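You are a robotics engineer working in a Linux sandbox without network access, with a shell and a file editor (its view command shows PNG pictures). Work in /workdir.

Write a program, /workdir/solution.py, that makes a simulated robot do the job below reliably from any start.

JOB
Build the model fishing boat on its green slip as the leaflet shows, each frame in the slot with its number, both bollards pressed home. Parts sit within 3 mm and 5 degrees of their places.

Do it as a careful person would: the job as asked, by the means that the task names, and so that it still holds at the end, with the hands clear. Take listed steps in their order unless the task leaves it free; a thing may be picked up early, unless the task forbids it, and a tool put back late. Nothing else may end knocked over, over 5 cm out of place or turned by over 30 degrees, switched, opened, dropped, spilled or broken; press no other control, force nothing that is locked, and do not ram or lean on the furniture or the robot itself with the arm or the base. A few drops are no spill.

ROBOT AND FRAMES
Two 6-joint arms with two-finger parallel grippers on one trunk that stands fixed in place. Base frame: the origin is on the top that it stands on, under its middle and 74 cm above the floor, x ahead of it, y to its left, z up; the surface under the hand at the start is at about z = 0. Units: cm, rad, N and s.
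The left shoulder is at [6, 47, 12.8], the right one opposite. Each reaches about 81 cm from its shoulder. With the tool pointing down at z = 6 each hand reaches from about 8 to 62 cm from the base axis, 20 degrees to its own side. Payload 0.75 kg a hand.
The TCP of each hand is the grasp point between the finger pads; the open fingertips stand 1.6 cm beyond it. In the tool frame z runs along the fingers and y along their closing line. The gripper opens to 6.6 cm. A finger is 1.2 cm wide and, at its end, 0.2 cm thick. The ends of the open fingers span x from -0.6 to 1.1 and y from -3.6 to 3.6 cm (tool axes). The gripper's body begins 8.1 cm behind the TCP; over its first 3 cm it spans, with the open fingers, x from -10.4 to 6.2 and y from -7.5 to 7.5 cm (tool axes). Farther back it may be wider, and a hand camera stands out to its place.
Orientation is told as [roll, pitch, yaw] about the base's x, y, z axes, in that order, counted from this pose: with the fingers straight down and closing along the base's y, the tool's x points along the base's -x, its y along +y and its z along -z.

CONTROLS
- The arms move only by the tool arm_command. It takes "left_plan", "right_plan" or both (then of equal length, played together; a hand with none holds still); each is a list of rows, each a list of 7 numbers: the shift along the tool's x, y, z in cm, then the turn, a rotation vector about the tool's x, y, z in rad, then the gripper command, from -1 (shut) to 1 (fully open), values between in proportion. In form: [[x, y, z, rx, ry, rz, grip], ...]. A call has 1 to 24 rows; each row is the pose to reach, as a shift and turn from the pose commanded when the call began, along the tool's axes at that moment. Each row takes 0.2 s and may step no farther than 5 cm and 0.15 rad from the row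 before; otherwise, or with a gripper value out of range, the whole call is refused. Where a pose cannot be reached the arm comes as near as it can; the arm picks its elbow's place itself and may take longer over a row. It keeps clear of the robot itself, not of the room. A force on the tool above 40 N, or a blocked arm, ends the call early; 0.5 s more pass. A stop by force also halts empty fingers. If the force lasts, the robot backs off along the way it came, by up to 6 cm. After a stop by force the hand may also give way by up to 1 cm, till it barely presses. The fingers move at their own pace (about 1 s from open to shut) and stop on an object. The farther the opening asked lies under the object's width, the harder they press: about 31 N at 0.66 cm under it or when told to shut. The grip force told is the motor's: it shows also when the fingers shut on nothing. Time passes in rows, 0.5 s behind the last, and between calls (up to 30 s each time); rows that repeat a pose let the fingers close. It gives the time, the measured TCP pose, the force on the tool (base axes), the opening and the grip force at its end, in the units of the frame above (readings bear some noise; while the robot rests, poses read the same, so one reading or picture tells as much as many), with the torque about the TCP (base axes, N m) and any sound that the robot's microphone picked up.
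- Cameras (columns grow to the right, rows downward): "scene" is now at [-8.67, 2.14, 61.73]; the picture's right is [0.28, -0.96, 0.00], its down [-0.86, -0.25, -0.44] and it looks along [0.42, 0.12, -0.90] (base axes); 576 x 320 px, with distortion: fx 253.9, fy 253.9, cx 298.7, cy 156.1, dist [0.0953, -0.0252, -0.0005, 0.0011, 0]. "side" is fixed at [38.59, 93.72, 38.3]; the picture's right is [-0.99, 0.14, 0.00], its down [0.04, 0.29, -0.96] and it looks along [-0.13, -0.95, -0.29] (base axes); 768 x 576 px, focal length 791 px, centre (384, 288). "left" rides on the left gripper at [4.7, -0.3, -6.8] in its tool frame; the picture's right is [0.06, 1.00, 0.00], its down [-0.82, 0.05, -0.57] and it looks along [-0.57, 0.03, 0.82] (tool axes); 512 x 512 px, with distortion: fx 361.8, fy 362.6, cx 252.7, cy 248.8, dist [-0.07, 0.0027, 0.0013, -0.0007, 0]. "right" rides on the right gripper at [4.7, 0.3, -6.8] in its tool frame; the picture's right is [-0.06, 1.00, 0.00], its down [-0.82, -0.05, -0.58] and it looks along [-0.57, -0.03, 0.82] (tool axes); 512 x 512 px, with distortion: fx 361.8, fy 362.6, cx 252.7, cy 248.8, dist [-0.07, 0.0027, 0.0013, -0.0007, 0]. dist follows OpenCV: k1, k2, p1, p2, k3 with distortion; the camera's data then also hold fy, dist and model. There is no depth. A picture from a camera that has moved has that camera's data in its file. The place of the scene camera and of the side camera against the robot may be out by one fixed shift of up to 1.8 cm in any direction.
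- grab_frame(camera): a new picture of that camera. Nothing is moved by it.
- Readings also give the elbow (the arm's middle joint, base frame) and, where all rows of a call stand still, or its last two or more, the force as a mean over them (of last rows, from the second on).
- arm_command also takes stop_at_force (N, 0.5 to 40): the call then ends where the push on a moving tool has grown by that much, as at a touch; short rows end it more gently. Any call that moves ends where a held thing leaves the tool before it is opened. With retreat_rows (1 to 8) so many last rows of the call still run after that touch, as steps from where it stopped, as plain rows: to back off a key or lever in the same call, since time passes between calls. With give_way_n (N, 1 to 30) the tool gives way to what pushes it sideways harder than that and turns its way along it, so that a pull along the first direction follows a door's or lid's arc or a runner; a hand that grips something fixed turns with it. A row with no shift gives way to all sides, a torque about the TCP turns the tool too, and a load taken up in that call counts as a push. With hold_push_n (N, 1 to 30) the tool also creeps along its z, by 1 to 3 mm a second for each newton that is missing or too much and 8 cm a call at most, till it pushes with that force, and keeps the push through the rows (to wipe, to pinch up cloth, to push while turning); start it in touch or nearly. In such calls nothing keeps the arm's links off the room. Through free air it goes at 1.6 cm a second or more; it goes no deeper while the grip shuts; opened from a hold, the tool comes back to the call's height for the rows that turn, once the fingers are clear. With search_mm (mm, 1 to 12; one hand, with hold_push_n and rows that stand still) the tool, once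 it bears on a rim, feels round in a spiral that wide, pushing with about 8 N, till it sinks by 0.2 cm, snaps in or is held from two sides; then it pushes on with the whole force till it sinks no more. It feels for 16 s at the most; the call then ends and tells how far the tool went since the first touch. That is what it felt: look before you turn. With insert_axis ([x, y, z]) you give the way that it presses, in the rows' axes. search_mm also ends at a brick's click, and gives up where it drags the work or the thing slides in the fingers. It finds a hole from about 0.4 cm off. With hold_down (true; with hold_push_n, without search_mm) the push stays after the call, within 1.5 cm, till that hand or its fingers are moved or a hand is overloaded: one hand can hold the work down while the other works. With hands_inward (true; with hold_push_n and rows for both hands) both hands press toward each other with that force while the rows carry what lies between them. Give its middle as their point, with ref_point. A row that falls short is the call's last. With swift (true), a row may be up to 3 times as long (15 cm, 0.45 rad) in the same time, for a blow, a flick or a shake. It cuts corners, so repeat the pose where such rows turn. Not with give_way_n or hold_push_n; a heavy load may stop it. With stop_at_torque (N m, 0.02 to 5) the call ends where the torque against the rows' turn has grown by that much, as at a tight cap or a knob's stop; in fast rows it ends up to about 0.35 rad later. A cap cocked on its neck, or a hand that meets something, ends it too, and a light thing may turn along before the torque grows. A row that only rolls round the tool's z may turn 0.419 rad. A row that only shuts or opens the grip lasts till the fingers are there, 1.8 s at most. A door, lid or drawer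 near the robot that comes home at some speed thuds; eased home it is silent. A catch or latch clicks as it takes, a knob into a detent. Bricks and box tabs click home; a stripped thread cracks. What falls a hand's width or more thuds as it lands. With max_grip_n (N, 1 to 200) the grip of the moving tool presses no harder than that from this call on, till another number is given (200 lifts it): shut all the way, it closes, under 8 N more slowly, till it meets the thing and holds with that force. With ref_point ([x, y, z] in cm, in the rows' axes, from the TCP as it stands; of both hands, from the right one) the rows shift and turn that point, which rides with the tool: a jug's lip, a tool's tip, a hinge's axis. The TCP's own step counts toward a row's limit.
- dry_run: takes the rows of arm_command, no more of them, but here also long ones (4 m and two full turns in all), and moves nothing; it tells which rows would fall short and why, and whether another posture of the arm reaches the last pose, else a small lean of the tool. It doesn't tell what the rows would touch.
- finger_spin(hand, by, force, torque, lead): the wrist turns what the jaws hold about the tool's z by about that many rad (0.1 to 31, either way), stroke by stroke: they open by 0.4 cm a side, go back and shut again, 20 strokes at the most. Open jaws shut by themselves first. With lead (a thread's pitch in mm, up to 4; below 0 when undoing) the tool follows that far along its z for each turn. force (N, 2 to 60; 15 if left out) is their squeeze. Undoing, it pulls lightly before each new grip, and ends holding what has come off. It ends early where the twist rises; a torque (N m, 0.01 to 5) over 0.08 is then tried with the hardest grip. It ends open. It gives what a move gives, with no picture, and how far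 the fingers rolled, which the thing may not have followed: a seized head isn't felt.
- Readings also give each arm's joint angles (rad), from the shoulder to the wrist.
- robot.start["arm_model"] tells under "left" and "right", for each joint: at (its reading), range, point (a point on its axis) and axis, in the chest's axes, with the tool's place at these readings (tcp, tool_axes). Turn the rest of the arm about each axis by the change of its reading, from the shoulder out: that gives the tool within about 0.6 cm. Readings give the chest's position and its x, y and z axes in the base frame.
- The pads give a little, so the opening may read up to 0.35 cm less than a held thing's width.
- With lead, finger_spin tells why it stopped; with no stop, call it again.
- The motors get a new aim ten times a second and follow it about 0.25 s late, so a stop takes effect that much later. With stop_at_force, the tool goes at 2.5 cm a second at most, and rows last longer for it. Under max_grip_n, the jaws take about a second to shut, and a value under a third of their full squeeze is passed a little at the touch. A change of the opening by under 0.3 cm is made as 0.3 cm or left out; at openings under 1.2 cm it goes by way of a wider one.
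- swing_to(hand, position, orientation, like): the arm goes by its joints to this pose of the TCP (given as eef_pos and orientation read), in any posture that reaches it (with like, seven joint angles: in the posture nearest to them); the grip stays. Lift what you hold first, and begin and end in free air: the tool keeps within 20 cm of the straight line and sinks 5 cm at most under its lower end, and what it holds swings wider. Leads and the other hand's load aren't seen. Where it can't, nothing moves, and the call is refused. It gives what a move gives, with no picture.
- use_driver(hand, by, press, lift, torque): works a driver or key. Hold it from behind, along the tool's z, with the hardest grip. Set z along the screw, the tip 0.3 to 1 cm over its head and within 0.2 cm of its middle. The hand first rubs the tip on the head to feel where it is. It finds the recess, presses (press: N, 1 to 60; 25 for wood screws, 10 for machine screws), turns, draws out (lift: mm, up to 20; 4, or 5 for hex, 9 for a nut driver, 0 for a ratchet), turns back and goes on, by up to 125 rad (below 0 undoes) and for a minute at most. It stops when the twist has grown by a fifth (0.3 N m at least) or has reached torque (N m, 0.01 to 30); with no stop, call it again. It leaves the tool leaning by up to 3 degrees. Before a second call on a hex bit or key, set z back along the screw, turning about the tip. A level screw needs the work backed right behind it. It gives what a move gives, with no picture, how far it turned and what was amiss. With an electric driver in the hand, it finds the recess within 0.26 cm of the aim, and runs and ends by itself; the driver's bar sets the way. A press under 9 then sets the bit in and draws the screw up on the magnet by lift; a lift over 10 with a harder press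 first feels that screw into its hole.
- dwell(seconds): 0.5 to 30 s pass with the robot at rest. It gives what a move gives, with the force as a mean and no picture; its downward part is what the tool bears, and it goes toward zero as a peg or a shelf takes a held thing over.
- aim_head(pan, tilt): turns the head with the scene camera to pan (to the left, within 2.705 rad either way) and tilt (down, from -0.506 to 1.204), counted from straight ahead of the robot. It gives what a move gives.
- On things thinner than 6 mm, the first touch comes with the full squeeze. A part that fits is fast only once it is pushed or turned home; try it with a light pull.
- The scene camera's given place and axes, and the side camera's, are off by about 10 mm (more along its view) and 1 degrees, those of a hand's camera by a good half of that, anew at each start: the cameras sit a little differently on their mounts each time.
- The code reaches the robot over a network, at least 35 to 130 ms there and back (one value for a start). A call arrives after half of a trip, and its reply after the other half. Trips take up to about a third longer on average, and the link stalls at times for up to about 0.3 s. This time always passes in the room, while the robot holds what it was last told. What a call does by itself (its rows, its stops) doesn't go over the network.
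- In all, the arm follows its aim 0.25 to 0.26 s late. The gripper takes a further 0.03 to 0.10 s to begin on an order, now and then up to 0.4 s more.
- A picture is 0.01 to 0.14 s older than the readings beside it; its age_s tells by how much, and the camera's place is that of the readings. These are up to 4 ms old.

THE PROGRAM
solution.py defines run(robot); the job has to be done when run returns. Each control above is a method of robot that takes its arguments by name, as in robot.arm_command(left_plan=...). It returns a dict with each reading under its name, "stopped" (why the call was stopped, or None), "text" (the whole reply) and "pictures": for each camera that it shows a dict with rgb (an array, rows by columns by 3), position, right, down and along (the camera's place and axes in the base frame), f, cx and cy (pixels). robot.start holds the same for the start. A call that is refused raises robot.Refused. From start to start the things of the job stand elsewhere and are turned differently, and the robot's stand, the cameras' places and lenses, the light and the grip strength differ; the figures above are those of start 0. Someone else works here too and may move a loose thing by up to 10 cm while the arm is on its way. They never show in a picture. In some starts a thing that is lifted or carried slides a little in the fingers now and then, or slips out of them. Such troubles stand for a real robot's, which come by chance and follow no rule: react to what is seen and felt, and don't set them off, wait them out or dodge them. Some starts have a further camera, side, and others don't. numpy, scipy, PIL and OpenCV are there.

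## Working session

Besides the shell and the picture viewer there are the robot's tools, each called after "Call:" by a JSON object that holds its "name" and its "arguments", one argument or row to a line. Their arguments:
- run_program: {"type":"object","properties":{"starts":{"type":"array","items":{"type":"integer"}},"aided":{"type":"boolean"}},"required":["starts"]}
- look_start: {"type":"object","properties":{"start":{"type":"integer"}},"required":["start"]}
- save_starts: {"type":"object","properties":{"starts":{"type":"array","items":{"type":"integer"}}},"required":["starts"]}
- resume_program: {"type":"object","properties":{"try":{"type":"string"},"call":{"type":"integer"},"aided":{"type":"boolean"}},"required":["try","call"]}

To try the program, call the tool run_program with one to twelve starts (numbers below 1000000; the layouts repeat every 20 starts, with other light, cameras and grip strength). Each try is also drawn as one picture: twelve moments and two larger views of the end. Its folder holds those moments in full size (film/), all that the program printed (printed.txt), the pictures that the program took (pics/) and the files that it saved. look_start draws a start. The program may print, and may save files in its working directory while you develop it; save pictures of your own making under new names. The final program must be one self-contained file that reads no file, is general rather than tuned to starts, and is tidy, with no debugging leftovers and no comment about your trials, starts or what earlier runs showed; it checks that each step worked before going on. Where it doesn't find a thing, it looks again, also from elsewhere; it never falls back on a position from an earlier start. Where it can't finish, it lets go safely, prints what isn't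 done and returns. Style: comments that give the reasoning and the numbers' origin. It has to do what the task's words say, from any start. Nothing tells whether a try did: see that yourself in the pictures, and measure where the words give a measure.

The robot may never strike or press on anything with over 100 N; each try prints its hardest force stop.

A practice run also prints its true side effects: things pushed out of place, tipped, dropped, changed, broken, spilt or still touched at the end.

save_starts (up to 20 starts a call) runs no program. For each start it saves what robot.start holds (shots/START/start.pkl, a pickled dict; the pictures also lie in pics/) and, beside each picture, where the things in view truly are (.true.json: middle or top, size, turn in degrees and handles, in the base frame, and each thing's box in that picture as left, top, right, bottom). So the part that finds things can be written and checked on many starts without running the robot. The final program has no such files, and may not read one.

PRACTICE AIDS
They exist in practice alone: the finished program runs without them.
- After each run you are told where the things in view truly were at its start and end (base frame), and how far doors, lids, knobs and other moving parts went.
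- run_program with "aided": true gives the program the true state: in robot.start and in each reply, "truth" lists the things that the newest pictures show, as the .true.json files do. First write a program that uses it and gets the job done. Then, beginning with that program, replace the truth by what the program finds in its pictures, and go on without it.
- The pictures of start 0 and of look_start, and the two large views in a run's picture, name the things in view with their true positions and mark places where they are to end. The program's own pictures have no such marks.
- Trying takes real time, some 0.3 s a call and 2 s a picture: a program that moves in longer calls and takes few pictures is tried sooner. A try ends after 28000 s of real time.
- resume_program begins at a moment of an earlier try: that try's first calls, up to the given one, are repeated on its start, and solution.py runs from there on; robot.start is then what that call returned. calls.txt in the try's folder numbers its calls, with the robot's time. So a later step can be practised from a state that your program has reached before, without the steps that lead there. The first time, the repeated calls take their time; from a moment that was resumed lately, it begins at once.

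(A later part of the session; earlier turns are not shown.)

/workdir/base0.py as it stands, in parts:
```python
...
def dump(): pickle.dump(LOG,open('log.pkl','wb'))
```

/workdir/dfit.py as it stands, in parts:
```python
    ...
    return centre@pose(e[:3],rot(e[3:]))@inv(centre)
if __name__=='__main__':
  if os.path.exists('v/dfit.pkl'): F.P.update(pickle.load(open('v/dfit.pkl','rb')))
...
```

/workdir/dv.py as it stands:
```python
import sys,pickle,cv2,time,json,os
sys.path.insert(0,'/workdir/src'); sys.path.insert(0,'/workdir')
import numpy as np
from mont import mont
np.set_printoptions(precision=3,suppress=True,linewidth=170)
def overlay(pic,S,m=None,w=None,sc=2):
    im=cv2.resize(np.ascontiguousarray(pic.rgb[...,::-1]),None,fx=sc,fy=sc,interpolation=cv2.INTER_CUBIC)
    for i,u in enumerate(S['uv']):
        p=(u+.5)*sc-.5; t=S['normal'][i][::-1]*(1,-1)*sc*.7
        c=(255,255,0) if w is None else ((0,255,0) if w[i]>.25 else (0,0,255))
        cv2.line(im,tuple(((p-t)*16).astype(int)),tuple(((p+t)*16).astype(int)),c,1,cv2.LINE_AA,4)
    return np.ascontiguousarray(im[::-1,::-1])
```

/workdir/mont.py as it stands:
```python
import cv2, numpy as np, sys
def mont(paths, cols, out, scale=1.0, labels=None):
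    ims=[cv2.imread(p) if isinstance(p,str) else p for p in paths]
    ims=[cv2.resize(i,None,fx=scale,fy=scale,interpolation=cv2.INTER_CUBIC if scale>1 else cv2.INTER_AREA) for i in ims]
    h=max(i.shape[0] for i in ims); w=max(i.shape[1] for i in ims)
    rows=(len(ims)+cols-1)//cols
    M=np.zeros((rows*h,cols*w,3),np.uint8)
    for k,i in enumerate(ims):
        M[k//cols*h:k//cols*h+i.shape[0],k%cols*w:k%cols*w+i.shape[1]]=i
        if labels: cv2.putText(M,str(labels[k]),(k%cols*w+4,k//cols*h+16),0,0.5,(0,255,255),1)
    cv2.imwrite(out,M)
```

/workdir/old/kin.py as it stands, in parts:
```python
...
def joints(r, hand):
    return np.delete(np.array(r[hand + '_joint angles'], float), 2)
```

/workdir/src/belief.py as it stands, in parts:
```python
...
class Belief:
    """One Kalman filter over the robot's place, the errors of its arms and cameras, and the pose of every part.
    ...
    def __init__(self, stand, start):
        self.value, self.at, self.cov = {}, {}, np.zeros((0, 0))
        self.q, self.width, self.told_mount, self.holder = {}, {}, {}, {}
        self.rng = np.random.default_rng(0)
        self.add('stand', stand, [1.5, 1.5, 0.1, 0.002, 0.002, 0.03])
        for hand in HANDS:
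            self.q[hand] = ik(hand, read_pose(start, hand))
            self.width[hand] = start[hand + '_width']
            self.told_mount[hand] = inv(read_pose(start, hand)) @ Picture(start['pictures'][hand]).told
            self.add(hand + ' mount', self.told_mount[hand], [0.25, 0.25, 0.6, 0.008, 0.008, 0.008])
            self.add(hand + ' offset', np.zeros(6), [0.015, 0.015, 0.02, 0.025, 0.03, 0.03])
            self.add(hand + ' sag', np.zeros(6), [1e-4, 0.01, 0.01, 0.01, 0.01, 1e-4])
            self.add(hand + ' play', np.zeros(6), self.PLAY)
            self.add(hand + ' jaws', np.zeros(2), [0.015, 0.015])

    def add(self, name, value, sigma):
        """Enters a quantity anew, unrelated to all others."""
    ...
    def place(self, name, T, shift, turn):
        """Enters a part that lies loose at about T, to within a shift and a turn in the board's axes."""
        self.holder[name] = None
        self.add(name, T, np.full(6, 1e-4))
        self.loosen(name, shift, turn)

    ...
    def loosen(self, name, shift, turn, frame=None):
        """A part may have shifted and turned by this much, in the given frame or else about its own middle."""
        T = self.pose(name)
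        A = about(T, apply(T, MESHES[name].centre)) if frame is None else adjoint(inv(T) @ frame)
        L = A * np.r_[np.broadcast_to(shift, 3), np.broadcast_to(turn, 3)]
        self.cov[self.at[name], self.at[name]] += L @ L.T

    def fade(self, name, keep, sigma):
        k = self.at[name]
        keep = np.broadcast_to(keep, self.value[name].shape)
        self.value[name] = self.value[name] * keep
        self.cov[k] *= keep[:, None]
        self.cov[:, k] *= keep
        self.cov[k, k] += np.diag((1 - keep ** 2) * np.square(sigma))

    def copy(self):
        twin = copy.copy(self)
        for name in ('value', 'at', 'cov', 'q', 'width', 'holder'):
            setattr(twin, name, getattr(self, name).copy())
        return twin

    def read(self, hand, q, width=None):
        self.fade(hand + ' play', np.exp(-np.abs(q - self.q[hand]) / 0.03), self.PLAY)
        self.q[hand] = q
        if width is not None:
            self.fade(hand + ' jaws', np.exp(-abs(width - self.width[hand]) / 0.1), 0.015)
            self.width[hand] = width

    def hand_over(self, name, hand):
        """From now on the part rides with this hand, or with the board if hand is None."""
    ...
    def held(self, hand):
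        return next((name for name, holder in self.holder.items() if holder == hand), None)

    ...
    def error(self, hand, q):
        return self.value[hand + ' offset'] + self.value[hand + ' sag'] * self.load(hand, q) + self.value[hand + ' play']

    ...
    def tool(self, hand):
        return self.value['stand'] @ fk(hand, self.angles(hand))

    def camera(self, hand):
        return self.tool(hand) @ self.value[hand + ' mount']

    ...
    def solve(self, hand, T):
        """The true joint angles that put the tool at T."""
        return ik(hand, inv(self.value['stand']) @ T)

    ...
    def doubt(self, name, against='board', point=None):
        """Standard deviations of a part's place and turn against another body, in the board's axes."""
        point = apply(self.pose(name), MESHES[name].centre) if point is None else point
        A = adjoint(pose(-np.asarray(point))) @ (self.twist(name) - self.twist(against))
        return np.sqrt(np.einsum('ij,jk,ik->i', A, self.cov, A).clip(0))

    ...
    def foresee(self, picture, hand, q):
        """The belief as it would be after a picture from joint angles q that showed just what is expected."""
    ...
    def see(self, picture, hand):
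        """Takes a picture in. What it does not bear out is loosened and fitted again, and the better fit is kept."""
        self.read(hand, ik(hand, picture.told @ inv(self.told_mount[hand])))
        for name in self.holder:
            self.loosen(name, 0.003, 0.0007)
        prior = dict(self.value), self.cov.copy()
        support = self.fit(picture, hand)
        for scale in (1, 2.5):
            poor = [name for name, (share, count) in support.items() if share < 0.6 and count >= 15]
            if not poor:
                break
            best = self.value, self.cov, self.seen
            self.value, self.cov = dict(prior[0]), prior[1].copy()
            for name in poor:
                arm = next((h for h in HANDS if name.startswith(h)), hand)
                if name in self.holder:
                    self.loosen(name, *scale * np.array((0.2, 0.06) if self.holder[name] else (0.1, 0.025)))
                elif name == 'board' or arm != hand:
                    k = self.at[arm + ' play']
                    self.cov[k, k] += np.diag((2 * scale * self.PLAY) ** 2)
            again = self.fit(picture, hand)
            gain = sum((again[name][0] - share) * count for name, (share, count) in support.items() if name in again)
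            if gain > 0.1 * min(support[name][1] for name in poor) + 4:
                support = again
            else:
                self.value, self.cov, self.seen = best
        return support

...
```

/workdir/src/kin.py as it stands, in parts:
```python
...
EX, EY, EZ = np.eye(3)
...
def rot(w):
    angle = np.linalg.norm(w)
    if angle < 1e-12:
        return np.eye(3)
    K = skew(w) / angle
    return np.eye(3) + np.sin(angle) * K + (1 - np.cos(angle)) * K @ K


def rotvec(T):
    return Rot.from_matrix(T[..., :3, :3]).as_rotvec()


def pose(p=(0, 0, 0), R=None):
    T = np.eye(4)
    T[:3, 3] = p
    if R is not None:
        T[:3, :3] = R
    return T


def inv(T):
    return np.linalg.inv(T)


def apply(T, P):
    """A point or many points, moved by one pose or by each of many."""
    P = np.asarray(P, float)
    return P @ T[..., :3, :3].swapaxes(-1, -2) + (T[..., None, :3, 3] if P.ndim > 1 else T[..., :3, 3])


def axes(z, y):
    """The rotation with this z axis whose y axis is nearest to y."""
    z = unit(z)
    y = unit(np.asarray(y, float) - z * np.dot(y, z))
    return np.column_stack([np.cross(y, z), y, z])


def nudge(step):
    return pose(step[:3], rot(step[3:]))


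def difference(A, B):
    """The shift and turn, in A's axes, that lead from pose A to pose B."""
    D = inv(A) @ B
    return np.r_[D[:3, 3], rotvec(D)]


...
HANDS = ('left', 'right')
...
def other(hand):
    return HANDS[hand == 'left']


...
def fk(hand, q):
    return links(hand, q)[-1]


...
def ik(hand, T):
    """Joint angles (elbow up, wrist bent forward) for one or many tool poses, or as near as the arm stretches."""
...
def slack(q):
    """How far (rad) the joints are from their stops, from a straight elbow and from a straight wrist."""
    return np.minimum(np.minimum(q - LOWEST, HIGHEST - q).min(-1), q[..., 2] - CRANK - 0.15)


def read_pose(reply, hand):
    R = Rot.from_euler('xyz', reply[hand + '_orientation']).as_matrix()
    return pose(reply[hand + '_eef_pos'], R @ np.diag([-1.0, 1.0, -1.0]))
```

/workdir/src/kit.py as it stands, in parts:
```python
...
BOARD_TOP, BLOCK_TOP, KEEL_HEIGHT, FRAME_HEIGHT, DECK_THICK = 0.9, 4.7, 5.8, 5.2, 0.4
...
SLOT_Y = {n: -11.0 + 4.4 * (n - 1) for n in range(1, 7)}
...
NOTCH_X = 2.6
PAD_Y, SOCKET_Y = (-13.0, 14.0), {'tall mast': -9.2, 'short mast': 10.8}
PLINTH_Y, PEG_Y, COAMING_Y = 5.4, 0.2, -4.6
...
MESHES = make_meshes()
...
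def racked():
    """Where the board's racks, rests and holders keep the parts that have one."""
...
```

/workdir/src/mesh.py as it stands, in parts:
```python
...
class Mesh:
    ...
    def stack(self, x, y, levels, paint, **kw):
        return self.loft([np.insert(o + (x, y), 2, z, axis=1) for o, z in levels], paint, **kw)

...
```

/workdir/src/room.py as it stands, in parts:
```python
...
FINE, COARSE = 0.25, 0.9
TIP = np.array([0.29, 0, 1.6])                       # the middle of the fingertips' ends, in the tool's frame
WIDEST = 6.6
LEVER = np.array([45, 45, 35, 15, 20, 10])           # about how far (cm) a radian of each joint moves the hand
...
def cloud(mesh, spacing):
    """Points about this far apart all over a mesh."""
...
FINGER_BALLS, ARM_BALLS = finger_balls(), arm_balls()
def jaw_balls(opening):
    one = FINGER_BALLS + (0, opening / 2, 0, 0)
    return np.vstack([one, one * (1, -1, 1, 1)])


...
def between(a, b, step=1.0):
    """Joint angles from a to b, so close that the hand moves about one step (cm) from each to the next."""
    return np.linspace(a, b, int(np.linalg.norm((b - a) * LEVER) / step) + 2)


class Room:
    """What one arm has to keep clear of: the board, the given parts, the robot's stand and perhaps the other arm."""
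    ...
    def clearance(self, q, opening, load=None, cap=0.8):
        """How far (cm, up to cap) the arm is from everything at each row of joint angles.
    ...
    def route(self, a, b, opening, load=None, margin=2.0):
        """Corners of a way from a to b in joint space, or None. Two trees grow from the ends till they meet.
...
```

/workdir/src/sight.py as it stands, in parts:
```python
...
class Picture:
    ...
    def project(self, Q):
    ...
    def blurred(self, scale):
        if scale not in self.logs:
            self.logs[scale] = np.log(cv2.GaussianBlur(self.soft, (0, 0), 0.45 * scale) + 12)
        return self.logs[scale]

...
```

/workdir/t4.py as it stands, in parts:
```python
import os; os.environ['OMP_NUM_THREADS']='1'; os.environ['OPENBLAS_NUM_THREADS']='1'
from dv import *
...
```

```bash
cd /workdir && python - <<'E'
s=open('src/belief.py').read()
s=s.replace("self.q, self.width, self.told_mount, self.holder = {}, {}, {}, {}","self.q, self.width, self.holder = {}, {}, {}")
s=s.replace('''            self.q[hand] = ik(hand, read_pose(start, hand))
            self.width[hand] = start[hand + '_width']
            self.told_mount[hand] = inv(read_pose(start, hand)) @ Picture(start['pictures'][hand]).told
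            self.add(hand + ' mount', self.told_mount[hand], [0.25, 0.25, 0.6, 0.008, 0.008, 0.008])
''','''            self.q[hand], self.width[hand] = joints(start, hand), start[hand + '_width']
            mount = inv(fk(hand, self.q[hand])) @ Picture(start['pictures'][hand]).told
            self.add(hand + ' mount', mount, [0.3, 0.3, 0.6, 0.008, 0.008, 0.008])
''')
s=s.replace('''        self.read(hand, ik(hand, picture.told @ inv(self.told_mount[hand])))
''','''        for arm in HANDS:
            self.fade(arm + ' play', 0.96, self.PLAY)
''')
open('src/belief.py','w').write(s)
s=open('src/kin.py').read()
s=s[:s.index('def read_pose')]+'''def joints(reply, hand):
    """The six joint readings; the third of the seven that are told is always zero."""
    return np.delete(np.array(reply[hand + '_joint angles'], float), 2)
'''
open('src/kin.py','w').write(s)
E
cat > src/arm.py <<'E'
from room import *

# ---- Moving the arms ----


class Trouble(Exception):
    """A step did not go as planned."""


class Arm:
    """Drives one arm by its joint angles, since that is where sag and friction act."""

    # From moves in free air (rad): how far each joint hangs under its full load, and trails when it has moved.
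    SAG = np.array([0, -0.027, -0.008, -0.012, -0.010, 0])
    DRAG = np.array([0.0035, 0.007, 0.006, 0.003, 0.003, 0.004])

    def __init__(self, robot, belief, hand):
        self.robot, self.belief, self.hand = robot, belief, hand
        self.aim, self.grip, self.trim, self.reply = belief.q[hand], 1.0, np.zeros(6), robot.start

    def note(self, reply):
        self.reply = reply
        for hand in HANDS:
            self.belief.read(hand, joints(reply, hand), reply[hand + '_width'])

    def aims(self, way):
        """The commands that lead the joints from where they are along these true angles."""
        way = np.array(way)
        moves = np.diff(np.vstack([self.belief.angles(self.hand), way]), axis=0)
        pull, aims = np.zeros(6), []
        for q, move in zip(way, moves):
            pull = (pull + move / 0.004).clip(-1, 1)
            q = q - self.belief.error(self.hand, q)
            aims.append(q + self.SAG * Belief.load(self.hand, q) + self.DRAG * pull + self.trim)
        return aims

    def swing(self, q):
        """Goes to these joint readings by an absolute command, so that the commanded pose is known afterwards."""
        T = fk(self.hand, q)
        turn = Rot.from_matrix(T[:3, :3] @ np.diag([-1.0, 1, -1])).as_euler('xyz')
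        self.note(self.robot.swing_to(hand=self.hand, position=T[:3, 3].tolist(), orientation=turn.tolist(),
                                      like=np.insert(q, 2, 0).tolist()))
        self.aim, self.trim = q, np.zeros(6)

    def play(self, aims, **options):
        """Plays one row for each aim."""
        for k in range(0, len(aims), 24):
            T = fk(self.hand, self.aim)
            rows = [difference(T, fk(self.hand, q)).tolist() + [self.grip] for q in aims[k:k + 24]]
            self.note(self.robot.arm_command(**{self.hand + '_plan': rows}, **options))
            self.aim = aims[k + len(rows) - 1]
            q = self.belief.q[self.hand]
            if self.reply['stopped'] or np.linalg.norm((self.aim - q) * LEVER) > 6:
                self.aim = q
                raise Trouble(f"the {self.hand} arm stopped short: {self.reply['stopped']}")

    def follow(self, way, step):
        """Moves along a close chain of true joint angles, by about step (cm) a row, easing in and out."""
        chain = np.array([self.aim] + self.aims(way))
        T = fk(self.hand, chain)
        length = np.maximum(np.linalg.norm(np.diff(T[:, :3, 3], axis=0), axis=1) / step,
                            np.linalg.norm(rotvec(inv(T[:-1]) @ T[1:]), axis=1) / min(0.05 * step, 0.12))
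        length = np.r_[0, np.cumsum(length + 1e-9)]
        count = int(length[-1]) + 3
        pace = np.minimum(np.minimum(np.arange(1, count + 1), np.arange(count, 0, -1)), 2)
        at = np.cumsum(pace) / pace.sum() * length[-1]
        self.play(list(np.column_stack([np.interp(at, length, column) for column in chain.T])))

    def line(self, T):
        """True joint angles along the straight line from where the tool is to T."""
        start = self.belief.tool(self.hand)
        step = difference(start, T)
        count = int(np.linalg.norm(step * (1, 1, 1, 10, 10, 10)) / 0.3) + 1
        way = self.belief.solve(self.hand, np.array([start @ nudge(step * (k + 1) / count) for k in range(count)]))
        if np.abs(np.diff(np.vstack([self.belief.angles(self.hand), way]), axis=0)).max() > 0.3:
            raise Trouble(f'the {self.hand} arm cannot go straight there')
        return way

    def slide(self, T, step=0.6, learn=True):
        """A straight move. In free air, what it misses by goes into the next command."""
        way = self.line(T)
        moved = np.abs(way[-1] - self.belief.angles(self.hand)) > 0.004
        self.follow(way, step)
        if learn:
            self.trim += (0.6 * np.where(moved, 1, 0.5) * (way[-1] - self.belief.angles(self.hand))).clip(-0.006, 0.006)

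    def jaws(self, opening):
        self.grip = float(np.clip(2 * opening / WIDEST - 1, -1, 1))
        self.play([self.aim])

    def shut(self, force):
        self.grip = -1.0
        self.play([self.aim], max_grip_n=force)
        self.play([self.aim] * 2)
E
cat > src/grasp.py <<'E'
from arm import *

# ---- Where the parts go, and how they can be held ----

FRAMES = [f'frame {n}' for n in SLOT_Y]
DECK_TOP = (0, 0, DECK_THICK)
# Each part in the leaflet's order: what it sits on, its place there, and how deep it goes in.
JOINTS = {'keel': ('board', (0, 0, BLOCK_TOP), 1.8),
          **{f'frame {n}': ('keel', (0, y, KEEL_HEIGHT - FRAME_HEIGHT), FRAME_HEIGHT) for n, y in SLOT_Y.items()},
          'stringer 1': ('keel', (-NOTCH_X, 2.2, KEEL_HEIGHT - 0.82), 0.82),
          'stringer 2': ('keel', (NOTCH_X, 2.2, KEEL_HEIGHT - 0.82), 0.82),
          'deck': ('keel', (0, 0, KEEL_HEIGHT), 1.35),
          'wheelhouse': ('deck', (0, PLINTH_Y, DECK_THICK), 0.7),
          'hatch': ('deck', (0, COAMING_Y, 0.9), 0.8),
          'funnel': ('deck', (0, PEG_Y, DECK_THICK), 1.3),
          'roof': ('wheelhouse', (0, 0, 3.4), 0.8),
          **{f'bollard {n}': ('deck', (0, y, 0.51), 0.69) for n, y in enumerate(PAD_Y, 1)},
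          **{name: ('deck', (0, y, DECK_THICK), 1.4) for name, y in SOCKET_Y.items()}}
AROUND = np.arange(24) * np.pi / 12


def kind(name):
    return name.rstrip(' 123456').split()[-1]


def is_round(name):
    return kind(name) in ('funnel', 'bollard', 'mast')


def turns(name):
    """The turns about its upright that leave a part the same."""
    angles = AROUND if is_round(name) else (0,) if name in ('keel', 'deck') else (0, np.pi)
    return np.array([pose(R=rot(EZ * angle)) for angle in angles])


def pinches(name):
    """Where a part can be pinched: the point, the closing line, the width, how far the tips go past it, a cost."""
    if name == 'keel':
        return [((0, y, 3.9), EX, 0.5, 0, abs(y) / 4) for y in (-4.4, 0, 4.4)]
    if kind(name) == 'frame':
        return [((x, 0, 3.8), EY, 0.5, 0, 0) for x in (-1.4, 1.4)]
    if kind(name) == 'stringer':
        return [((0, y, 0.3), EX, 0.8, 0, abs(y) / 4) for y in (-2.2, 0, 2.2)]
    if name == 'deck':
        return [((0, COAMING_Y, 1.0), EY, 4.39, 0, 0)]
    if name == 'wheelhouse':
        return [((0, 0, 2.6), EX, 4.8, 0, 0)]
    if name == 'roof':
        return [((0, 0, 1.0), EX, 5.4, 0.4, 0)]
    if name == 'hatch':
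        return [((0, 0, 1.0), EX, 4.4, 0.4, 0), ((0, 0, 1.0), EY, 4.8, 0.4, 0)]
    height, width, depth = {'funnel': (3.8, 1.95, 0.6), 'bollard': (1.4, 1.06, 0.1), 'mast': (5.5, 0.78, 0.7)}[kind(name)]
    return [((0, 0, height), rot(EZ * angle) @ EX, width, depth, 0) for angle in AROUND[:12]]


BACK = pose((0, 0, -3.0))           # the fingers come in along their length from this far
SPARE = 1.2                         # and are open this much wider than the part


@lru_cache(maxsize=None)
def grasps(name):
    """All ways to hold a part: the tool's poses in its frame, the widths and the costs."""
    rows = []
    tree = cKDTree(cloud(MESHES[name], FINE))
    for point, closing, width, depth, cost in pinches(name):
        across = np.cross(closing, EX) if abs(closing[2]) > 0.5 else -EZ
        R = [axes(rot(closing * angle) @ across, sense * closing) for angle in AROUND for sense in (1, -1)]
        G = np.array([pose(point + r @ (EZ * depth - TIP), r) for r in R])
        balls = np.vstack([jaw_balls(width + 0.5), jaw_balls(width + 0.5) - (0, 0, 1.5, 0), ARM_BALLS[6]])
        clear = (tree.query(apply(G, balls[:, :3]), distance_upper_bound=4)[0] - balls[:, 3]).min(1) > 0
        rows += [(g, width, cost) for g in G[clear]]
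    return tuple(np.array(column) for column in zip(*rows))


def ease(belief, room, tools, widths, rise):
    """A cost for each of many poses in which the tool takes or leaves a part; infinite where it cannot.

    The open fingers must come in from behind, and the shut ones must be able to go up by rise."""
    hand = room.hand
    q = belief.solve(hand, np.stack([tools, tools @ BACK, pose(rise) @ tools, tools @ pose(BACK[:3, 3] / 2)], 1))
    free = slack(q - belief.value[hand + ' offset']).min(1)
    cost = np.full(len(tools), np.inf)
    for width in np.unique(widths):
        k = np.flatnonzero((widths == width) & (free > 0.04) & (np.ptp(q, axis=1).max(1) < 0.7))
        if len(k):
            room_left = room.clearance(q[k], min(width + SPARE, WIDEST)).min(1)
            cost[k] = np.where(room_left > 0.1, 0.15 / room_left.clip(0.1) + 0.1 / free[k], np.inf)
    return cost + 0.5 * np.arccos(-tools[:, 2, 2].clip(-1, 1)) ** 2
E
cat > src/job.py <<'E'
from grasp import *

# ---- The job ----

REST = np.array([0.0, -0.45, 1.75, 0.0, 1.6, 0.0])       # hand in front of its shoulder, high up, fingers down


def find_slip(picture):
    """The robot's base in the board's frame, from the green slip in a picture of the scene camera; or None."""
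    step = 0.4
    x, y = np.meshgrid(np.arange(5, 60, step), np.arange(-50, 50, step), indexing='ij')
    Q = apply(inv(picture.told), np.stack([x, y, np.full_like(x, 2.87)], -1))
    red, green, blue = cv2.remap(picture.blurred(2), picture.project(Q).astype(np.float32), None, cv2.INTER_LINEAR).T
    mask = ((green > red + 0.03) & (green > blue + 0.02)).T.astype(np.uint8)
    count, labels, stats, _ = cv2.connectedComponentsWithStats(cv2.morphologyEx(mask, cv2.MORPH_CLOSE, np.ones((5, 5))))
    for k in 1 + np.argsort(-stats[1:, cv2.CC_STAT_AREA])[:3]:
        centre, size, angle = cv2.minAreaRect(np.float32([x[labels == k], y[labels == k]]).T)
        if abs(max(size) - 36) < 4 and abs(min(size) - 9.5) < 3:
            yaw = np.radians(angle + 90 * (size[0] > size[1]))
            return inv(pose((*centre, 0), rot(EZ * ((yaw + np.pi / 2) % np.pi - np.pi / 2))))
    return None


class Builder:
    def __init__(self, robot):
        self.robot = robot
        self.belief = Belief(np.eye(4), robot.start)
        self.arms = {hand: Arm(robot, self.belief, hand) for hand in HANDS}
        self.lens = {hand: Picture(robot.start['pictures'][hand]) for hand in HANDS}

    def look(self, hand):
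        self.lens[hand] = Picture(self.robot.grab_frame(camera=hand)['pictures'][hand])
        return self.belief.see(self.lens[hand], hand)

    def room(self, hand, without=(), partner=None):
        """What this hand has to keep clear of; partner are the other arm's joint angles, if not the present ones."""
        b = self.belief
        parts = [(name, b.pose(name)) for name, holder in b.holder.items() if holder != hand and name not in without]
        partner = [b.angles(other(hand))] if partner is None else partner
        return Room(b, hand, parts, [(q, b.width[other(hand)]) for q in partner])

    def load(self, hand):
        name = self.belief.held(hand)
        return name and (name, self.belief.value[name])

    def travel(self, hand, q):
        b = self.belief
        corners = self.room(hand).route(b.angles(hand), q, b.width[hand], self.load(hand))
        if corners is None:
            raise Trouble(f'the {hand} arm has no free way')
        way = np.concatenate([between(a, c, 0.5)[1:] for a, c in zip(corners, corners[1:])])
        self.arms[hand].follow(way, 2.0 if b.held(hand) else 3.0)

    def viewpoint(self, hand, point, doubt, belief=None, distances=(13, 24), partner=None, count=30):
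        """Joint angles from which a picture aimed at a point leaves the least doubt."""
        b, rng = belief or self.belief, self.belief.rng
        n = 1500
        turn, dip = rng.uniform(-np.pi, np.pi, n), np.radians(rng.uniform(8, 70, n))
        sight = np.column_stack([np.cos(turn) * np.cos(dip), np.sin(turn) * np.cos(dip), -np.sin(dip)])
        cameras = np.tile(np.eye(4), (n, 1, 1))
        cameras[:, :3, 3] = point - sight * rng.uniform(*distances, (n, 1))
        # Any roll will do. The picture's upper half is free of the fingers, so the point is put a little above the middle.
        cameras[:, :3, :3] = Rot.from_euler('ZYZX', np.column_stack(
            [turn, np.pi / 2 + dip, rng.uniform(-np.pi, np.pi, n), rng.uniform(-0.3, 0, n)])).as_matrix()
        q = b.solve(hand, cameras @ inv(b.value[hand + ' mount']))
        q = q[slack(q - b.value[hand + ' offset']) > 0.1]
        q = q[self.room(hand, partner=partner).clearance(q, WIDEST, self.load(hand), 2.5) > 2.4]
        if not len(q):
            raise Trouble(f'the {hand} hand has no place to look from')
        effort = np.linalg.norm((q - b.angles(hand)) * LEVER, axis=1)
        tried = np.argsort(effort * rng.uniform(0.3, 1, len(q)))[:count]
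        return q[min(tried, key=lambda k: doubt(b.foresee(self.lens[hand], hand, q[k])) * (1 + effort[k] / 300))]

    def begin(self):
        b = self.belief
        for arm in self.arms.values():
            arm.swing(REST)
        self.robot.aim_head(pan=0, tilt=1.05)
        b.value['stand'] = find_slip(Picture(self.robot.grab_frame(camera='scene')['pictures']['scene']))
        for name, T in racked().items():
            b.place(name, T, (0.1, 0.1, 0.01), 0.015)
E
cat > src/dev.py <<'E'
import os
os.environ['OMP_NUM_THREADS']='1'; os.environ['OPENBLAS_NUM_THREADS']='1'
import sys,pickle,time
sys.path.insert(0,'/workdir/src'); sys.path.insert(0,'/workdir')
from job import *
from dv import overlay
import arm as _arm
class Spy:
    """counts calls, so that a run can be resumed"""
    def __init__(s,robot): s._r=robot; s.n=0; s.start=robot.start; s.Refused=robot.Refused
    def __getattr__(s,k):
        f=getattr(s._r,k)
        def g(**kw):
            s.n+=1; return f(**kw)
        return g
class Dev(Builder):
    def __init__(s,robot):
        super().__init__(Spy(robot)); s.k=0; s.tag=''; os.makedirs('o',exist_ok=True)
    def look(s,hand):
        b=s.belief; before=b.copy(); data=s.robot.grab_frame(camera=hand)['pictures'][hand]; s.lens[hand]=Picture(data)
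        sup=b.see(s.lens[hand],hand)
        im=overlay(s.lens[hand],*b.seen); cv2.putText(im,f'{s.k} {hand} {s.tag}',(8,28),0,.9,(0,255,255),2); cv2.imwrite(f'o/{s.k:03d}.jpg',im)
        if hasattr(before,'seen'): del before.seen
        pickle.dump((dict(data),hand,before),open(f'o/{s.k:03d}.pkl','wb'))
        A=pose([0,0,10]); d=difference(before.camera(hand)@A,b.camera(hand)@A)
        print(f'  [{s.k} {hand[0]} {s.tag}] jump %.1f'%(np.linalg.norm(d[:3])*10),' '.join('%s:%.2f/%d'%(n,x,c) for n,(x,c) in sup.items() if (x<.55 and c>15) or b.holder.get(n)))
        s.k+=1; return sup
    def save(s,name):
        r=s.robot
        st={k:v for k,v in s.__dict__.items() if k not in('robot','arms')}
        pickle.dump((st,{h:{k:v for k,v in a.__dict__.items() if k not in('robot','belief')} for h,a in s.arms.items()},r.n),open(f'ck_{name}.pkl','wb')); print('CHECKPOINT',name,'call',r.n)
    @classmethod
    def restore(cls,robot,path):
        s=cls.__new__(cls); st,arms,n=pickle.load(open(path,'rb')); s.__dict__.update(st); s.robot=Spy(robot); s.robot.n=n; s.arms={}
        for h in HANDS:
            a=Arm.__new__(Arm); a.__dict__.update(arms[h]); a.robot=s.robot; a.belief=s.belief; s.arms[h]=a
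        os.makedirs('o',exist_ok=True); return s
def fmt(d): return '%s mm %s deg'%((np.array(d[:3])*10).round(1),np.degrees(d[3:]).round(1))
E
cat > ov.py <<'E'
import sys,glob
from mont import mont
r=glob.glob(f'runs/{int(sys.argv[1]):03d}_start'+(sys.argv[5] if len(sys.argv)>5 else '*'))[0]; idx=eval(sys.argv[2])
import os
mont([p for p in (f'{r}/o/{i:03d}.jpg' for i in idx) if os.path.exists(p)],int(sys.argv[3]) if len(sys.argv)>3 else 3,'v/a.png',float(sys.argv[4]) if len(sys.argv)>4 else .6)
E
cat > t5.py <<'E'
from dv import *
from dev import *
for k in range(20):
    st=pickle.load(open(f'shots/{k}/start.pkl','rb')); S=find_slip(Picture(st['pictures']['scene']))
    print(k,None if S is None else (inv(S)[:2,3].round(1),np.degrees(rotvec(S)[2]).round(1)),end='; ')
print(fk('left',REST),fk('right',REST))
for n in JOINTS: print(n,len(grasps(n)[0]),end=', ')
E
python t5.py
```

```text
0 (array([22.8,  5.4]), np.float64(0.0)); 1 (array([28.3, -5.8]), np.float64(0.8)); 2 (array([29.4, -5.8]), np.float64(0.7)); 3 (array([22.6, -8.8]), np.float64(0.0)); 4 (array([ 27.9, -11.6]), np.float64(-1.0)); 5 (array([24. , -0.4]), np.float64(-0.9)); 6 (array([27.6, -5.2]), np.float64(0.0)); 7 (array([27.6, -4.8]), np.float64(0.0)); 8 (array([28.2,  4.6]), np.float64(0.0)); 9 (array([27.8, -5.2]), np.float64(0.0)); 10 (array([28. , -5.2]), np.float64(0.0)); 11 (array([28. , -3.6]), np.float64(-0.7)); 12 (array([29.8, -3.6]), np.float64(0.0)); 13 (array([29.6,  1.8]), np.float64(0.0)); 14 (array([28.4, -9.2]), np.float64(0.8)); 15 (array([22.5,  5.2]), np.float64(1.5)); 16 (array([29.8, -4. ]), np.float64(0.0)); 17 (array([29.4,  6.6]), np.float64(0.0)); 18 (array([22. , -4.4]), np.float64(0.0)); 19 (array([28.1,  5.4]), np.float64(1.3)); [[-0.971  0.     0.239 32.011]
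 [ 0.     1.     0.    47.   ]
 [-0.239  0.    -0.971 31.051]
 [ 0.     0.     0.     1.   ]] [[ -0.971   0.      0.239  32.011]
 [  0.      1.      0.    -47.   ]
 [ -0.239   0.     -0.971  31.051]
 [  0.      0.      0.      1.   ]]
keel 54, frame 1 96, frame 2 96, frame 3 96, frame 4 96, frame 5 96, frame 6 96, stringer 1 100, stringer 2 100, deck 18, wheelhouse 48, hatch 96, funnel 576, roof 48, bollard 1 576, bollard 2 576, tall mast 504, short mast 576, 
```

```bash
cd /workdir && cat >> src/job.py <<'E'

    def seat(self, name):
        """Where a part belongs, given where the part that carries it lies."""
        mate, place, _ = JOINTS[name]
        return (np.eye(4) if mate == 'board' else self.belief.pose(mate)) @ pose(place)

    def blur(self, name, against):
        """A measure (cm) of how uncertain a part is against another body, as a function of a belief."""
        weights = np.r_[1, 1, 0.5, np.full(3, MESHES[name].radius / 2)]
        return lambda belief: np.linalg.norm(belief.doubt(name, against) * weights)

    def inspect(self, hand, name, against='board', **options):
        point = apply(self.belief.pose(name), MESHES[name].centre)
        self.travel(hand, self.viewpoint(hand, point, self.blur(name, against), **options))
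        return self.look(hand)

    def survey(self):
        for hand, name, far in (('left', 'deck', 30), ('left', 'frame 4', 20), ('left', 'keel', 20), ('left', 'stringer 1', 16),
                                ('right', 'deck', 30), ('right', 'tall mast', 20), ('right', 'keel', 20)):
            self.inspect(hand, name, distances=(far, far + 6))
            if name == 'stringer 1':
                self.travel(hand, REST)

    def options(self, hand, name, places, rise):
        """For each grasp, the cost of using it with the part at each of these places."""
        G, widths, _ = grasps(name)
        room = self.room(hand, [name], [])
        return np.array([ease(self.belief, room, T @ G, widths, rise) for T in places])

    def take(self, hand, name, G, width, force):
        b, arm = self.belief, self.arms[hand]
        arm.jaws(min(width + 2.4, WIDEST))
        self.travel(hand, b.solve(hand, b.pose(name) @ G @ BACK))
        self.look(hand)
        arm.slide(b.pose(name) @ G @ pose((0, 0, -1)))
        self.look(hand)
        arm.slide(b.pose(name) @ G)
        self.look(hand)
        print('at grasp', difference(b.pose(name) @ G, b.tool(hand)).round(3))
        arm.shut(force)
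        print('width', b.width[hand], arm.reply[hand + '_finger_force'])
        b.hand_over(name, hand)
        b.loosen(name, 0.1, 0.02)
E
cat > solution.py <<'E'
import sys; sys.path.insert(0,'/workdir/src')
from dev import *
def run(robot):
    s=Dev(robot); b=s.belief; s.begin(); print('stand',b.value['stand'][:3,3]); s.survey(); print('stand',b.value['stand'][:3,3])
    s.travel('right',REST); s.save('a')
    name='keel'; h='left'; G,W,C=grasps(name); t=time.time()
    c=s.options(h,name,[b.pose(name)],EZ*4)[0]+s.options(h,name,[s.seat(name)],EZ*4)[0]+C; k=c.argmin(); print(np.sort(c)[:8],G[k],time.time()-t)
    s.tag='take'; s.take(h,name,G[k],W[k],25); s.look(h); print('inhand',fmt(difference(inv(G[k]),b.value[name])))
    a=s.arms[h]; a.slide(pose(EZ*4.5)@b.tool(h)); s.tag='up'; s.look(h); print('inhand',fmt(difference(inv(G[k]),b.value[name])))
    s.travel(h,b.solve(h,pose(EZ*4)@s.seat(name)@inv(b.value[name]))); s.tag='hover'; s.look(h); print('inhand',fmt(difference(inv(G[k]),b.value[name])),b.doubt(name))
    s.save('b')
    for i in range(2):
        s.inspect('right',name); print('inhand',fmt(difference(inv(G[k]),b.value[name])),b.doubt(name))
    for i in range(3):
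        P=apply(b.pose(name),(0,-8.8,-1)); s.travel('right',s.viewpoint('right',P,lambda t:abs(t.camera('right')[2,2])+abs(t.camera('right')[i%2,2]),distances=(12,14),count=60)); s.look('right')
    s.save('c')
E
```

```text
(no output)
```

Call:
{"name": "run_program", "arguments": {
  "starts": [5]
}}

```text
start 5: the program crashed; ended at 5 s after 4 calls; force stops 0; side effects: none; picture: runs/009_start5/film.png
truly, at the start (base frame, cm): boat keel middle [46.3, -0.1, 5.4], turned -90.0 degrees; red dot frame middle [25.7, 33.5, 3.5], turned 0.0 degrees; orange dot frame middle [41.3, 33.5, 3.5], turned 0.0 degrees; yellow dot frame middle [30.9, 33.5, 3.5], turned 0.0 degrees; green dot frame middle [46.5, 33.5, 3.5], turned 0.0 degrees; blue dot frame middle [36.1, 33.5, 3.5], turned 0.0 degrees; purple dot frame middle [20.5, 33.5, 3.5], turned 0.0 degrees; deck stringer middle [35.5, 20.8, 2.2], turned 0.0 degrees; deck stringer middle [35.5, 24.4, 2.2], turned 0.0 degrees; boat deck middle [36.7, 0.0, 2.7], turned -90.0 degrees; white wheelhouse middle [45.0, -22.7, 3.0], turned -99.0 degrees; wheelhouse roof middle [48.4, -39.5, 1.5], turned 132.0 degrees; hatch cover middle [34.5, -27.7, 1.8], turned 140.0 degrees; boat funnel middle [28.4, -37.5, 3.8], turned -1.0 degrees; tall mast middle [25.0, -22.5, 7.2], turned -90.0 degrees; short mast middle [25.0, -27.5, 5.4], turned -90.0 degrees
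truly, at the end (base frame, cm): boat keel middle [46.3, -0.1, 5.4], turned -90.0 degrees; red dot frame middle [25.7, 33.5, 3.5], turned 0.0 degrees; orange dot frame middle [41.3, 33.5, 3.5], turned 0.0 degrees; yellow dot frame middle [30.9, 33.5, 3.5], turned 0.0 degrees; green dot frame middle [46.5, 33.5, 3.5], turned 0.0 degrees; blue dot frame middle [36.1, 33.5, 3.5], turned 0.0 degrees; purple dot frame middle [20.5, 33.5, 3.5], turned 0.0 degrees; deck stringer middle [35.5, 20.8, 2.2], turned 0.0 degrees; deck stringer middle [35.5, 24.4, 2.2], turned 0.0 degrees; boat deck middle [36.7, 0.0, 2.7], turned -90.0 degrees; white wheelhouse middle [45.0, -22.7, 3.0], turned -99.0 degrees; wheelhouse roof middle [48.4, -39.5, 1.5], turned 132.0 degrees; hatch cover middle [34.5, -27.7, 1.8], turned 140.0 degrees; boat funnel middle [28.4, -37.5, 3.8], turned -1.0 degrees; tall mast middle [25.0, -22.5, 7.2], turned -90.0 degrees; short mast middle [25.0, -27.5, 5.4], turned -90.0 degrees
stand [-24.2   0.4   0. ]
Traceback (most recent call last):
  File "solution.py", line 4, in run
    s=Dev(robot); b=s.belief; s.begin(); print('stand',b.value['stand'][:3,3]); s.survey(); print('stand',b.value['stand'][:3,3])
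                                                                                ~~~~~~~~^^
  File "/workdir/src/job.py", line 101, in survey
    self.inspect(hand, name, distances=(far, far + 6))
    ~~~~~~~~~~~~^^^^^^^^^^^^^^^^^^^^^^^^^^^^^^^^^^^^^^
  File "/workdir/src/job.py", line 95, in inspect
    self.travel(hand, self.viewpoint(hand, point, self.blur(name, against), **options))
                      ~~~~~~~~~~~~~~^^^^^^^^^^^^^^^^^^^^^^^^^^^^^^^^^^^^^^^^^^^^^^^^^^
  File "/workdir/src/job.py", line 63, in viewpoint
    cameras[:, :3, :3] = Rot.from_euler('ZYZX', np.column_stack(
                         ~~~~~~~~~~~~~~^^^^^^^^^^^^^^^^^^^^^^^^^
  File "scipy/spatial/transform/_rotation.pyx", line 1413, in scipy.spatial.transform._rotation.Rotation.from_euler
ValueError: Expected axis specification to be a non-empty string of upto 3 characters, got ZYZX
```

```bash
cd /workdir && python - <<'E'
s=open('src/job.py').read()
s=s.replace('''        cameras[:, :3, :3] = Rot.from_euler('ZYZX', np.column_stack(
            [turn, np.pi / 2 + dip, rng.uniform(-np.pi, np.pi, n), rng.uniform(-0.3, 0, n)])).as_matrix()
''','''        facing = Rot.from_euler('ZYZ', np.column_stack([turn, np.pi / 2 + dip, rng.uniform(-np.pi, np.pi, n)]))
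        cameras[:, :3, :3] = (facing * Rot.from_rotvec(rng.uniform(-0.3, 0, (n, 1)) * EX)).as_matrix()
''')
open('src/job.py','w').write(s)
E
cat > mock.py <<'E'
"""runs solution.py against a kinematic stand-in, to catch slips in the code and test the planning"""
import os,sys; os.environ['OMP_NUM_THREADS']='1'; os.environ['OPENBLAS_NUM_THREADS']='1'
from dv import *
import dev
from dev import *
class Mock:
    class Refused(Exception): pass
    def __init__(s,k):
        s.start=pickle.load(open(f'/workdir/shots/{k}/start.pkl','rb')); s.T={h:fk(h,joints(s.start,h)) for h in HANDS}; s.w={h:6.6 for h in HANDS}; s.calls=0; s.rows=0
    def reply(s):
        r=dict(s.start); s.calls+=1
        for h in HANDS:
            q=ik(h,s.T[h]); q=q-Arm.SAG*Belief.load(h,q); r[h+'_joint angles']=np.insert(q,2,0); r[h+'_width']=s.w[h]
        return r
    def swing_to(s,hand,position,orientation,like): s.T[hand]=fk(hand,np.delete(like,2)); return s.reply()
    def arm_command(s,**kw):
        for h in HANDS:
            if h+'_plan' in kw:
                R=np.array(kw[h+'_plan']); assert len(R)<=24; P=np.array([np.eye(4)]+[nudge(r[:6]) for r in R]); D=inv(P[:-1])@P[1:]; s.rows+=len(R)
                assert np.linalg.norm(D[:,:3,3],axis=1).max()<5 and np.linalg.norm(rotvec(D),axis=1).max()<.15
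                s.T[h]=s.T[h]@P[-1]; s.w[h]=(R[-1,6]+1)*3.3 if R[-1,6]>-1 else getattr(s,'expect',.4)
        return s.reply()
    def aim_head(s,**kw): return s.reply()
    def dwell(s,**kw): return s.reply()
    def grab_frame(s,camera): return s.start
def look(s,hand):
    b=s.belief; b.cov=b.foresee(s.lens[hand],hand,b.angles(hand)).cov; s.k+=1
    return {n:(1.,100) for n in list(b.holder)+['board']+[f'{h} finger {x}' for h in HANDS for x in '+-']}
Dev.look=look
if __name__=='__main__':
    os.makedirs('/tmp/m',exist_ok=True); import runpy; f=runpy.run_path('/workdir/solution.py')['run']; os.chdir('/tmp/m')
    for k in sys.argv[1:]:
        m=Mock(int(k)); t=time.time(); f(m); print('layout',k,'calls',m.calls,'rows',m.rows,'cpu %.0f'%(time.time()-t))
E
python mock.py 5
```

```text
stand [-24.025   0.772   0.   ]
stand [-24.025   0.772   0.   ]
CHECKPOINT a call 15
[1.084 1.085 2.151 2.153 2.683   inf   inf   inf] [[ 0.    -1.     0.     0.   ]
 [-0.866  0.    -0.5    1.051]
 [ 0.5    0.    -0.866  5.141]
 [ 0.     0.     0.     1.   ]] 0.036962032318115234
at grasp [ 0.048  0.008  0.101 -0.001  0.002 -0.004]
width 0.4 0.1
inhand [0.2 1.  0.6] mm [ 0.1 -0.1 -0.2] deg
inhand [0.2 1.  0.6] mm [ 0.1 -0.1 -0.2] deg
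inhand [0.2 1.  0.6] mm [ 0.1 -0.1 -0.2] deg [0.017 0.022 0.03  0.005 0.002 0.002]
CHECKPOINT b call 25
inhand [0.2 1.  0.6] mm [ 0.1 -0.1 -0.2] deg [0.014 0.017 0.019 0.002 0.002 0.001]
inhand [0.2 1.  0.6] mm [ 0.1 -0.1 -0.2] deg [0.012 0.016 0.017 0.002 0.001 0.001]
CHECKPOINT c call 31
layout 5 calls 30 rows 357 cpu 9
```

Call:
{"name": "run_program", "arguments": {
  "starts": [5]
}}

```text
start 5: the program crashed; ended at 53 s after 22 calls; force stops 0; side effects: none; picture: runs/010_start5/film.png
truly, at the start (base frame, cm): boat keel middle [46.3, -0.1, 5.4], turned -90.0 degrees; red dot frame middle [25.7, 33.5, 3.5], turned 0.0 degrees; orange dot frame middle [41.3, 33.5, 3.5], turned 0.0 degrees; yellow dot frame middle [30.9, 33.5, 3.5], turned 0.0 degrees; green dot frame middle [46.5, 33.5, 3.5], turned 0.0 degrees; blue dot frame middle [36.1, 33.5, 3.5], turned 0.0 degrees; purple dot frame middle [20.5, 33.5, 3.5], turned 0.0 degrees; deck stringer middle [35.5, 20.8, 2.2], turned 0.0 degrees; deck stringer middle [35.5, 24.4, 2.2], turned 0.0 degrees; boat deck middle [36.7, 0.0, 2.7], turned -90.0 degrees; white wheelhouse middle [45.0, -22.7, 3.0], turned -99.0 degrees; wheelhouse roof middle [48.4, -39.5, 1.5], turned 132.0 degrees; hatch cover middle [34.5, -27.7, 1.8], turned 140.0 degrees; boat funnel middle [28.4, -37.5, 3.8], turned -1.0 degrees; tall mast middle [25.0, -22.5, 7.2], turned -90.0 degrees; short mast middle [25.0, -27.5, 5.4], turned -90.0 degrees
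truly, at the end (base frame, cm): boat keel middle [46.3, -0.1, 5.4], turned -90.0 degrees; red dot frame middle [25.7, 33.5, 3.5], turned 0.0 degrees; orange dot frame middle [41.3, 33.5, 3.5], turned 0.0 degrees; yellow dot frame middle [30.9, 33.5, 3.5], turned 0.0 degrees; green dot frame middle [46.5, 33.5, 3.5], turned 0.0 degrees; blue dot frame middle [36.1, 33.5, 3.5], turned 0.0 degrees; purple dot frame middle [20.5, 33.5, 3.5], turned 0.0 degrees; deck stringer middle [35.5, 20.8, 2.2], turned 0.0 degrees; deck stringer middle [35.5, 24.4, 2.2], turned 0.0 degrees; boat deck middle [36.7, 0.0, 2.7], turned -90.0 degrees; white wheelhouse middle [45.0, -22.7, 3.0], turned -99.0 degrees; wheelhouse roof middle [48.4, -39.5, 1.5], turned 132.0 degrees; hatch cover middle [34.5, -27.7, 1.8], turned 140.0 degrees; boat funnel middle [28.4, -37.5, 3.8], turned -1.0 degrees; tall mast middle [25.0, -22.5, 7.2], turned -90.0 degrees; short mast middle [25.0, -27.5, 5.4], turned -90.0 degrees
stand [-24.2   0.4   0. ]
  [0 l ] jump 13.8 
  [1 l ] jump 2.1 
  [2 l ] jump 1.2 
  [3 l ] jump 1.0 
  [4 r ] jump 16.0 
  [5 r ] jump 3.3 
  [6 r ] jump 3.6 
stand [-23.189   0.095   0.066]
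CHECKPOINT a call 21
[1.088 1.09  2.165 2.17  2.364 2.782   inf   inf] [[ 0.     1.     0.     0.   ]
 [ 0.866  0.    -0.5    0.549]
 [-0.5    0.    -0.866  5.431]
 [ 0.     0.     0.     1.   ]] 0.03588390350341797
Traceback (most recent call last):
  File "solution.py", line 8, in run
    s.tag='take'; s.take(h,name,G[k],W[k],25); s.look(h); print('inhand',fmt(difference(inv(G[k]),b.value[name])))
                  ~~~~~~^^^^^^^^^^^^^^^^^^^^^
  File "/workdir/src/job.py", line 114, in take
    self.travel(hand, b.solve(hand, b.pose(name) @ G @ BACK))
    ~~~~~~~~~~~^^^^^^^^^^^^^^^^^^^^^^^^^^^^^^^^^^^^^^^^^^^^^^
  File "/workdir/src/job.py", line 50, in travel
    raise Trouble(f'the {hand} arm has no free way')
arm.Trouble: the left arm has no free way
```

```bash
cd /workdir && python ov.py 10 "range(7)" 4 .45; cat > t5.py <<'E'
from dv import *
from dev import *
import mock
s=Dev.restore(mock.Mock(5),'runs/010_start5/ck_a.pkl'); b=s.belief
name='keel'; h='left'; G,W,C=grasps(name)
c=s.options(h,name,[b.pose(name)],EZ*4)[0]+s.options(h,name,[s.seat(name)],EZ*4)[0]+C; k=c.argmin()
q=b.solve(h,b.pose(name)@G[k]@BACK); R=s.room(h); print(b.angles(h),q); print(R.clearance(between(b.angles(h),q,2),2.9,cap=2))
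print(R.clearance(b.solve(h,np.array([b.pose(name)@G[k]@pose((0,0,-z)) for z in range(3,12)])),2.9,cap=2))
print(R.clearance(b.solve(h,np.array([pose((0,0,z))@b.pose(name)@G[k]@BACK for z in range(0,12)])),2.9,cap=2))
for n in b.at:
    if n not in b.holder: print(n,b.value[n] if b.value[n].ndim==1 else np.r_[b.value[n][:3,3],rotvec(b.value[n])],np.sqrt(np.diag(b.cov))[b.at[n]])
E
python t5.py
```

```text
[-0.023 -0.46   1.752 -0.004  1.602 -0.004] [ 0.707  0.669  1.055  0.434  1.093 -0.988]
[-2.322 -2.291 -2.246 -2.186 -2.114 -2.028 -1.929 -1.818 -1.694 -1.559 -1.413 -1.256 -1.089 -0.912 -0.725 -0.53  -0.326 -0.115  0.104  0.331  0.563  0.802  1.047  1.297
  1.552  1.811  2.     2.     2.     2.     2.     2.     2.     1.888  1.393]
[1.393 1.829 2.    2.    2.    2.    2.    1.793 1.414]
[ 1.393  2.     2.     2.     2.     1.56   1.008  0.461 -0.075 -0.594 -1.087 -1.542]
stand [-23.189   0.095   0.066  -0.      0.003  -0.015] [0.092 0.071 0.069 0.001 0.002 0.002]
left mount [ 4.938 -0.171 -7.594 -0.492 -0.463  1.454] [0.015 0.011 0.017 0.001 0.001 0.001]
left offset [-0.023 -0.01   0.005  0.022  0.028  0.015] [0.002 0.005 0.008 0.002 0.003 0.003]
left sag [ 0.     0.008 -0.002  0.    -0.001 -0.   ] [0.    0.006 0.009 0.006 0.005 0.   ]
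left play [-0.  0.  0.  0. -0. -0.] [0.001 0.001 0.001 0.002 0.002 0.002]
left jaws [0.005 0.001] [0.012 0.012]
right mount [ 5.24   0.558 -7.634 -0.454 -0.504  1.572] [0.018 0.008 0.017 0.001 0.001 0.001]
right offset [ 0.    -0.006  0.004  0.029 -0.031 -0.016] [0.002 0.004 0.009 0.003 0.004 0.003]
right sag [ 0.     0.002 -0.002  0.003 -0.007  0.   ] [0.    0.005 0.009 0.006 0.006 0.   ]
right play [ 0. -0.  0.  0.  0. -0.] [0.002 0.002 0.001 0.002 0.002 0.002]
right jaws [-0.005  0.005] [0.012 0.012]
```

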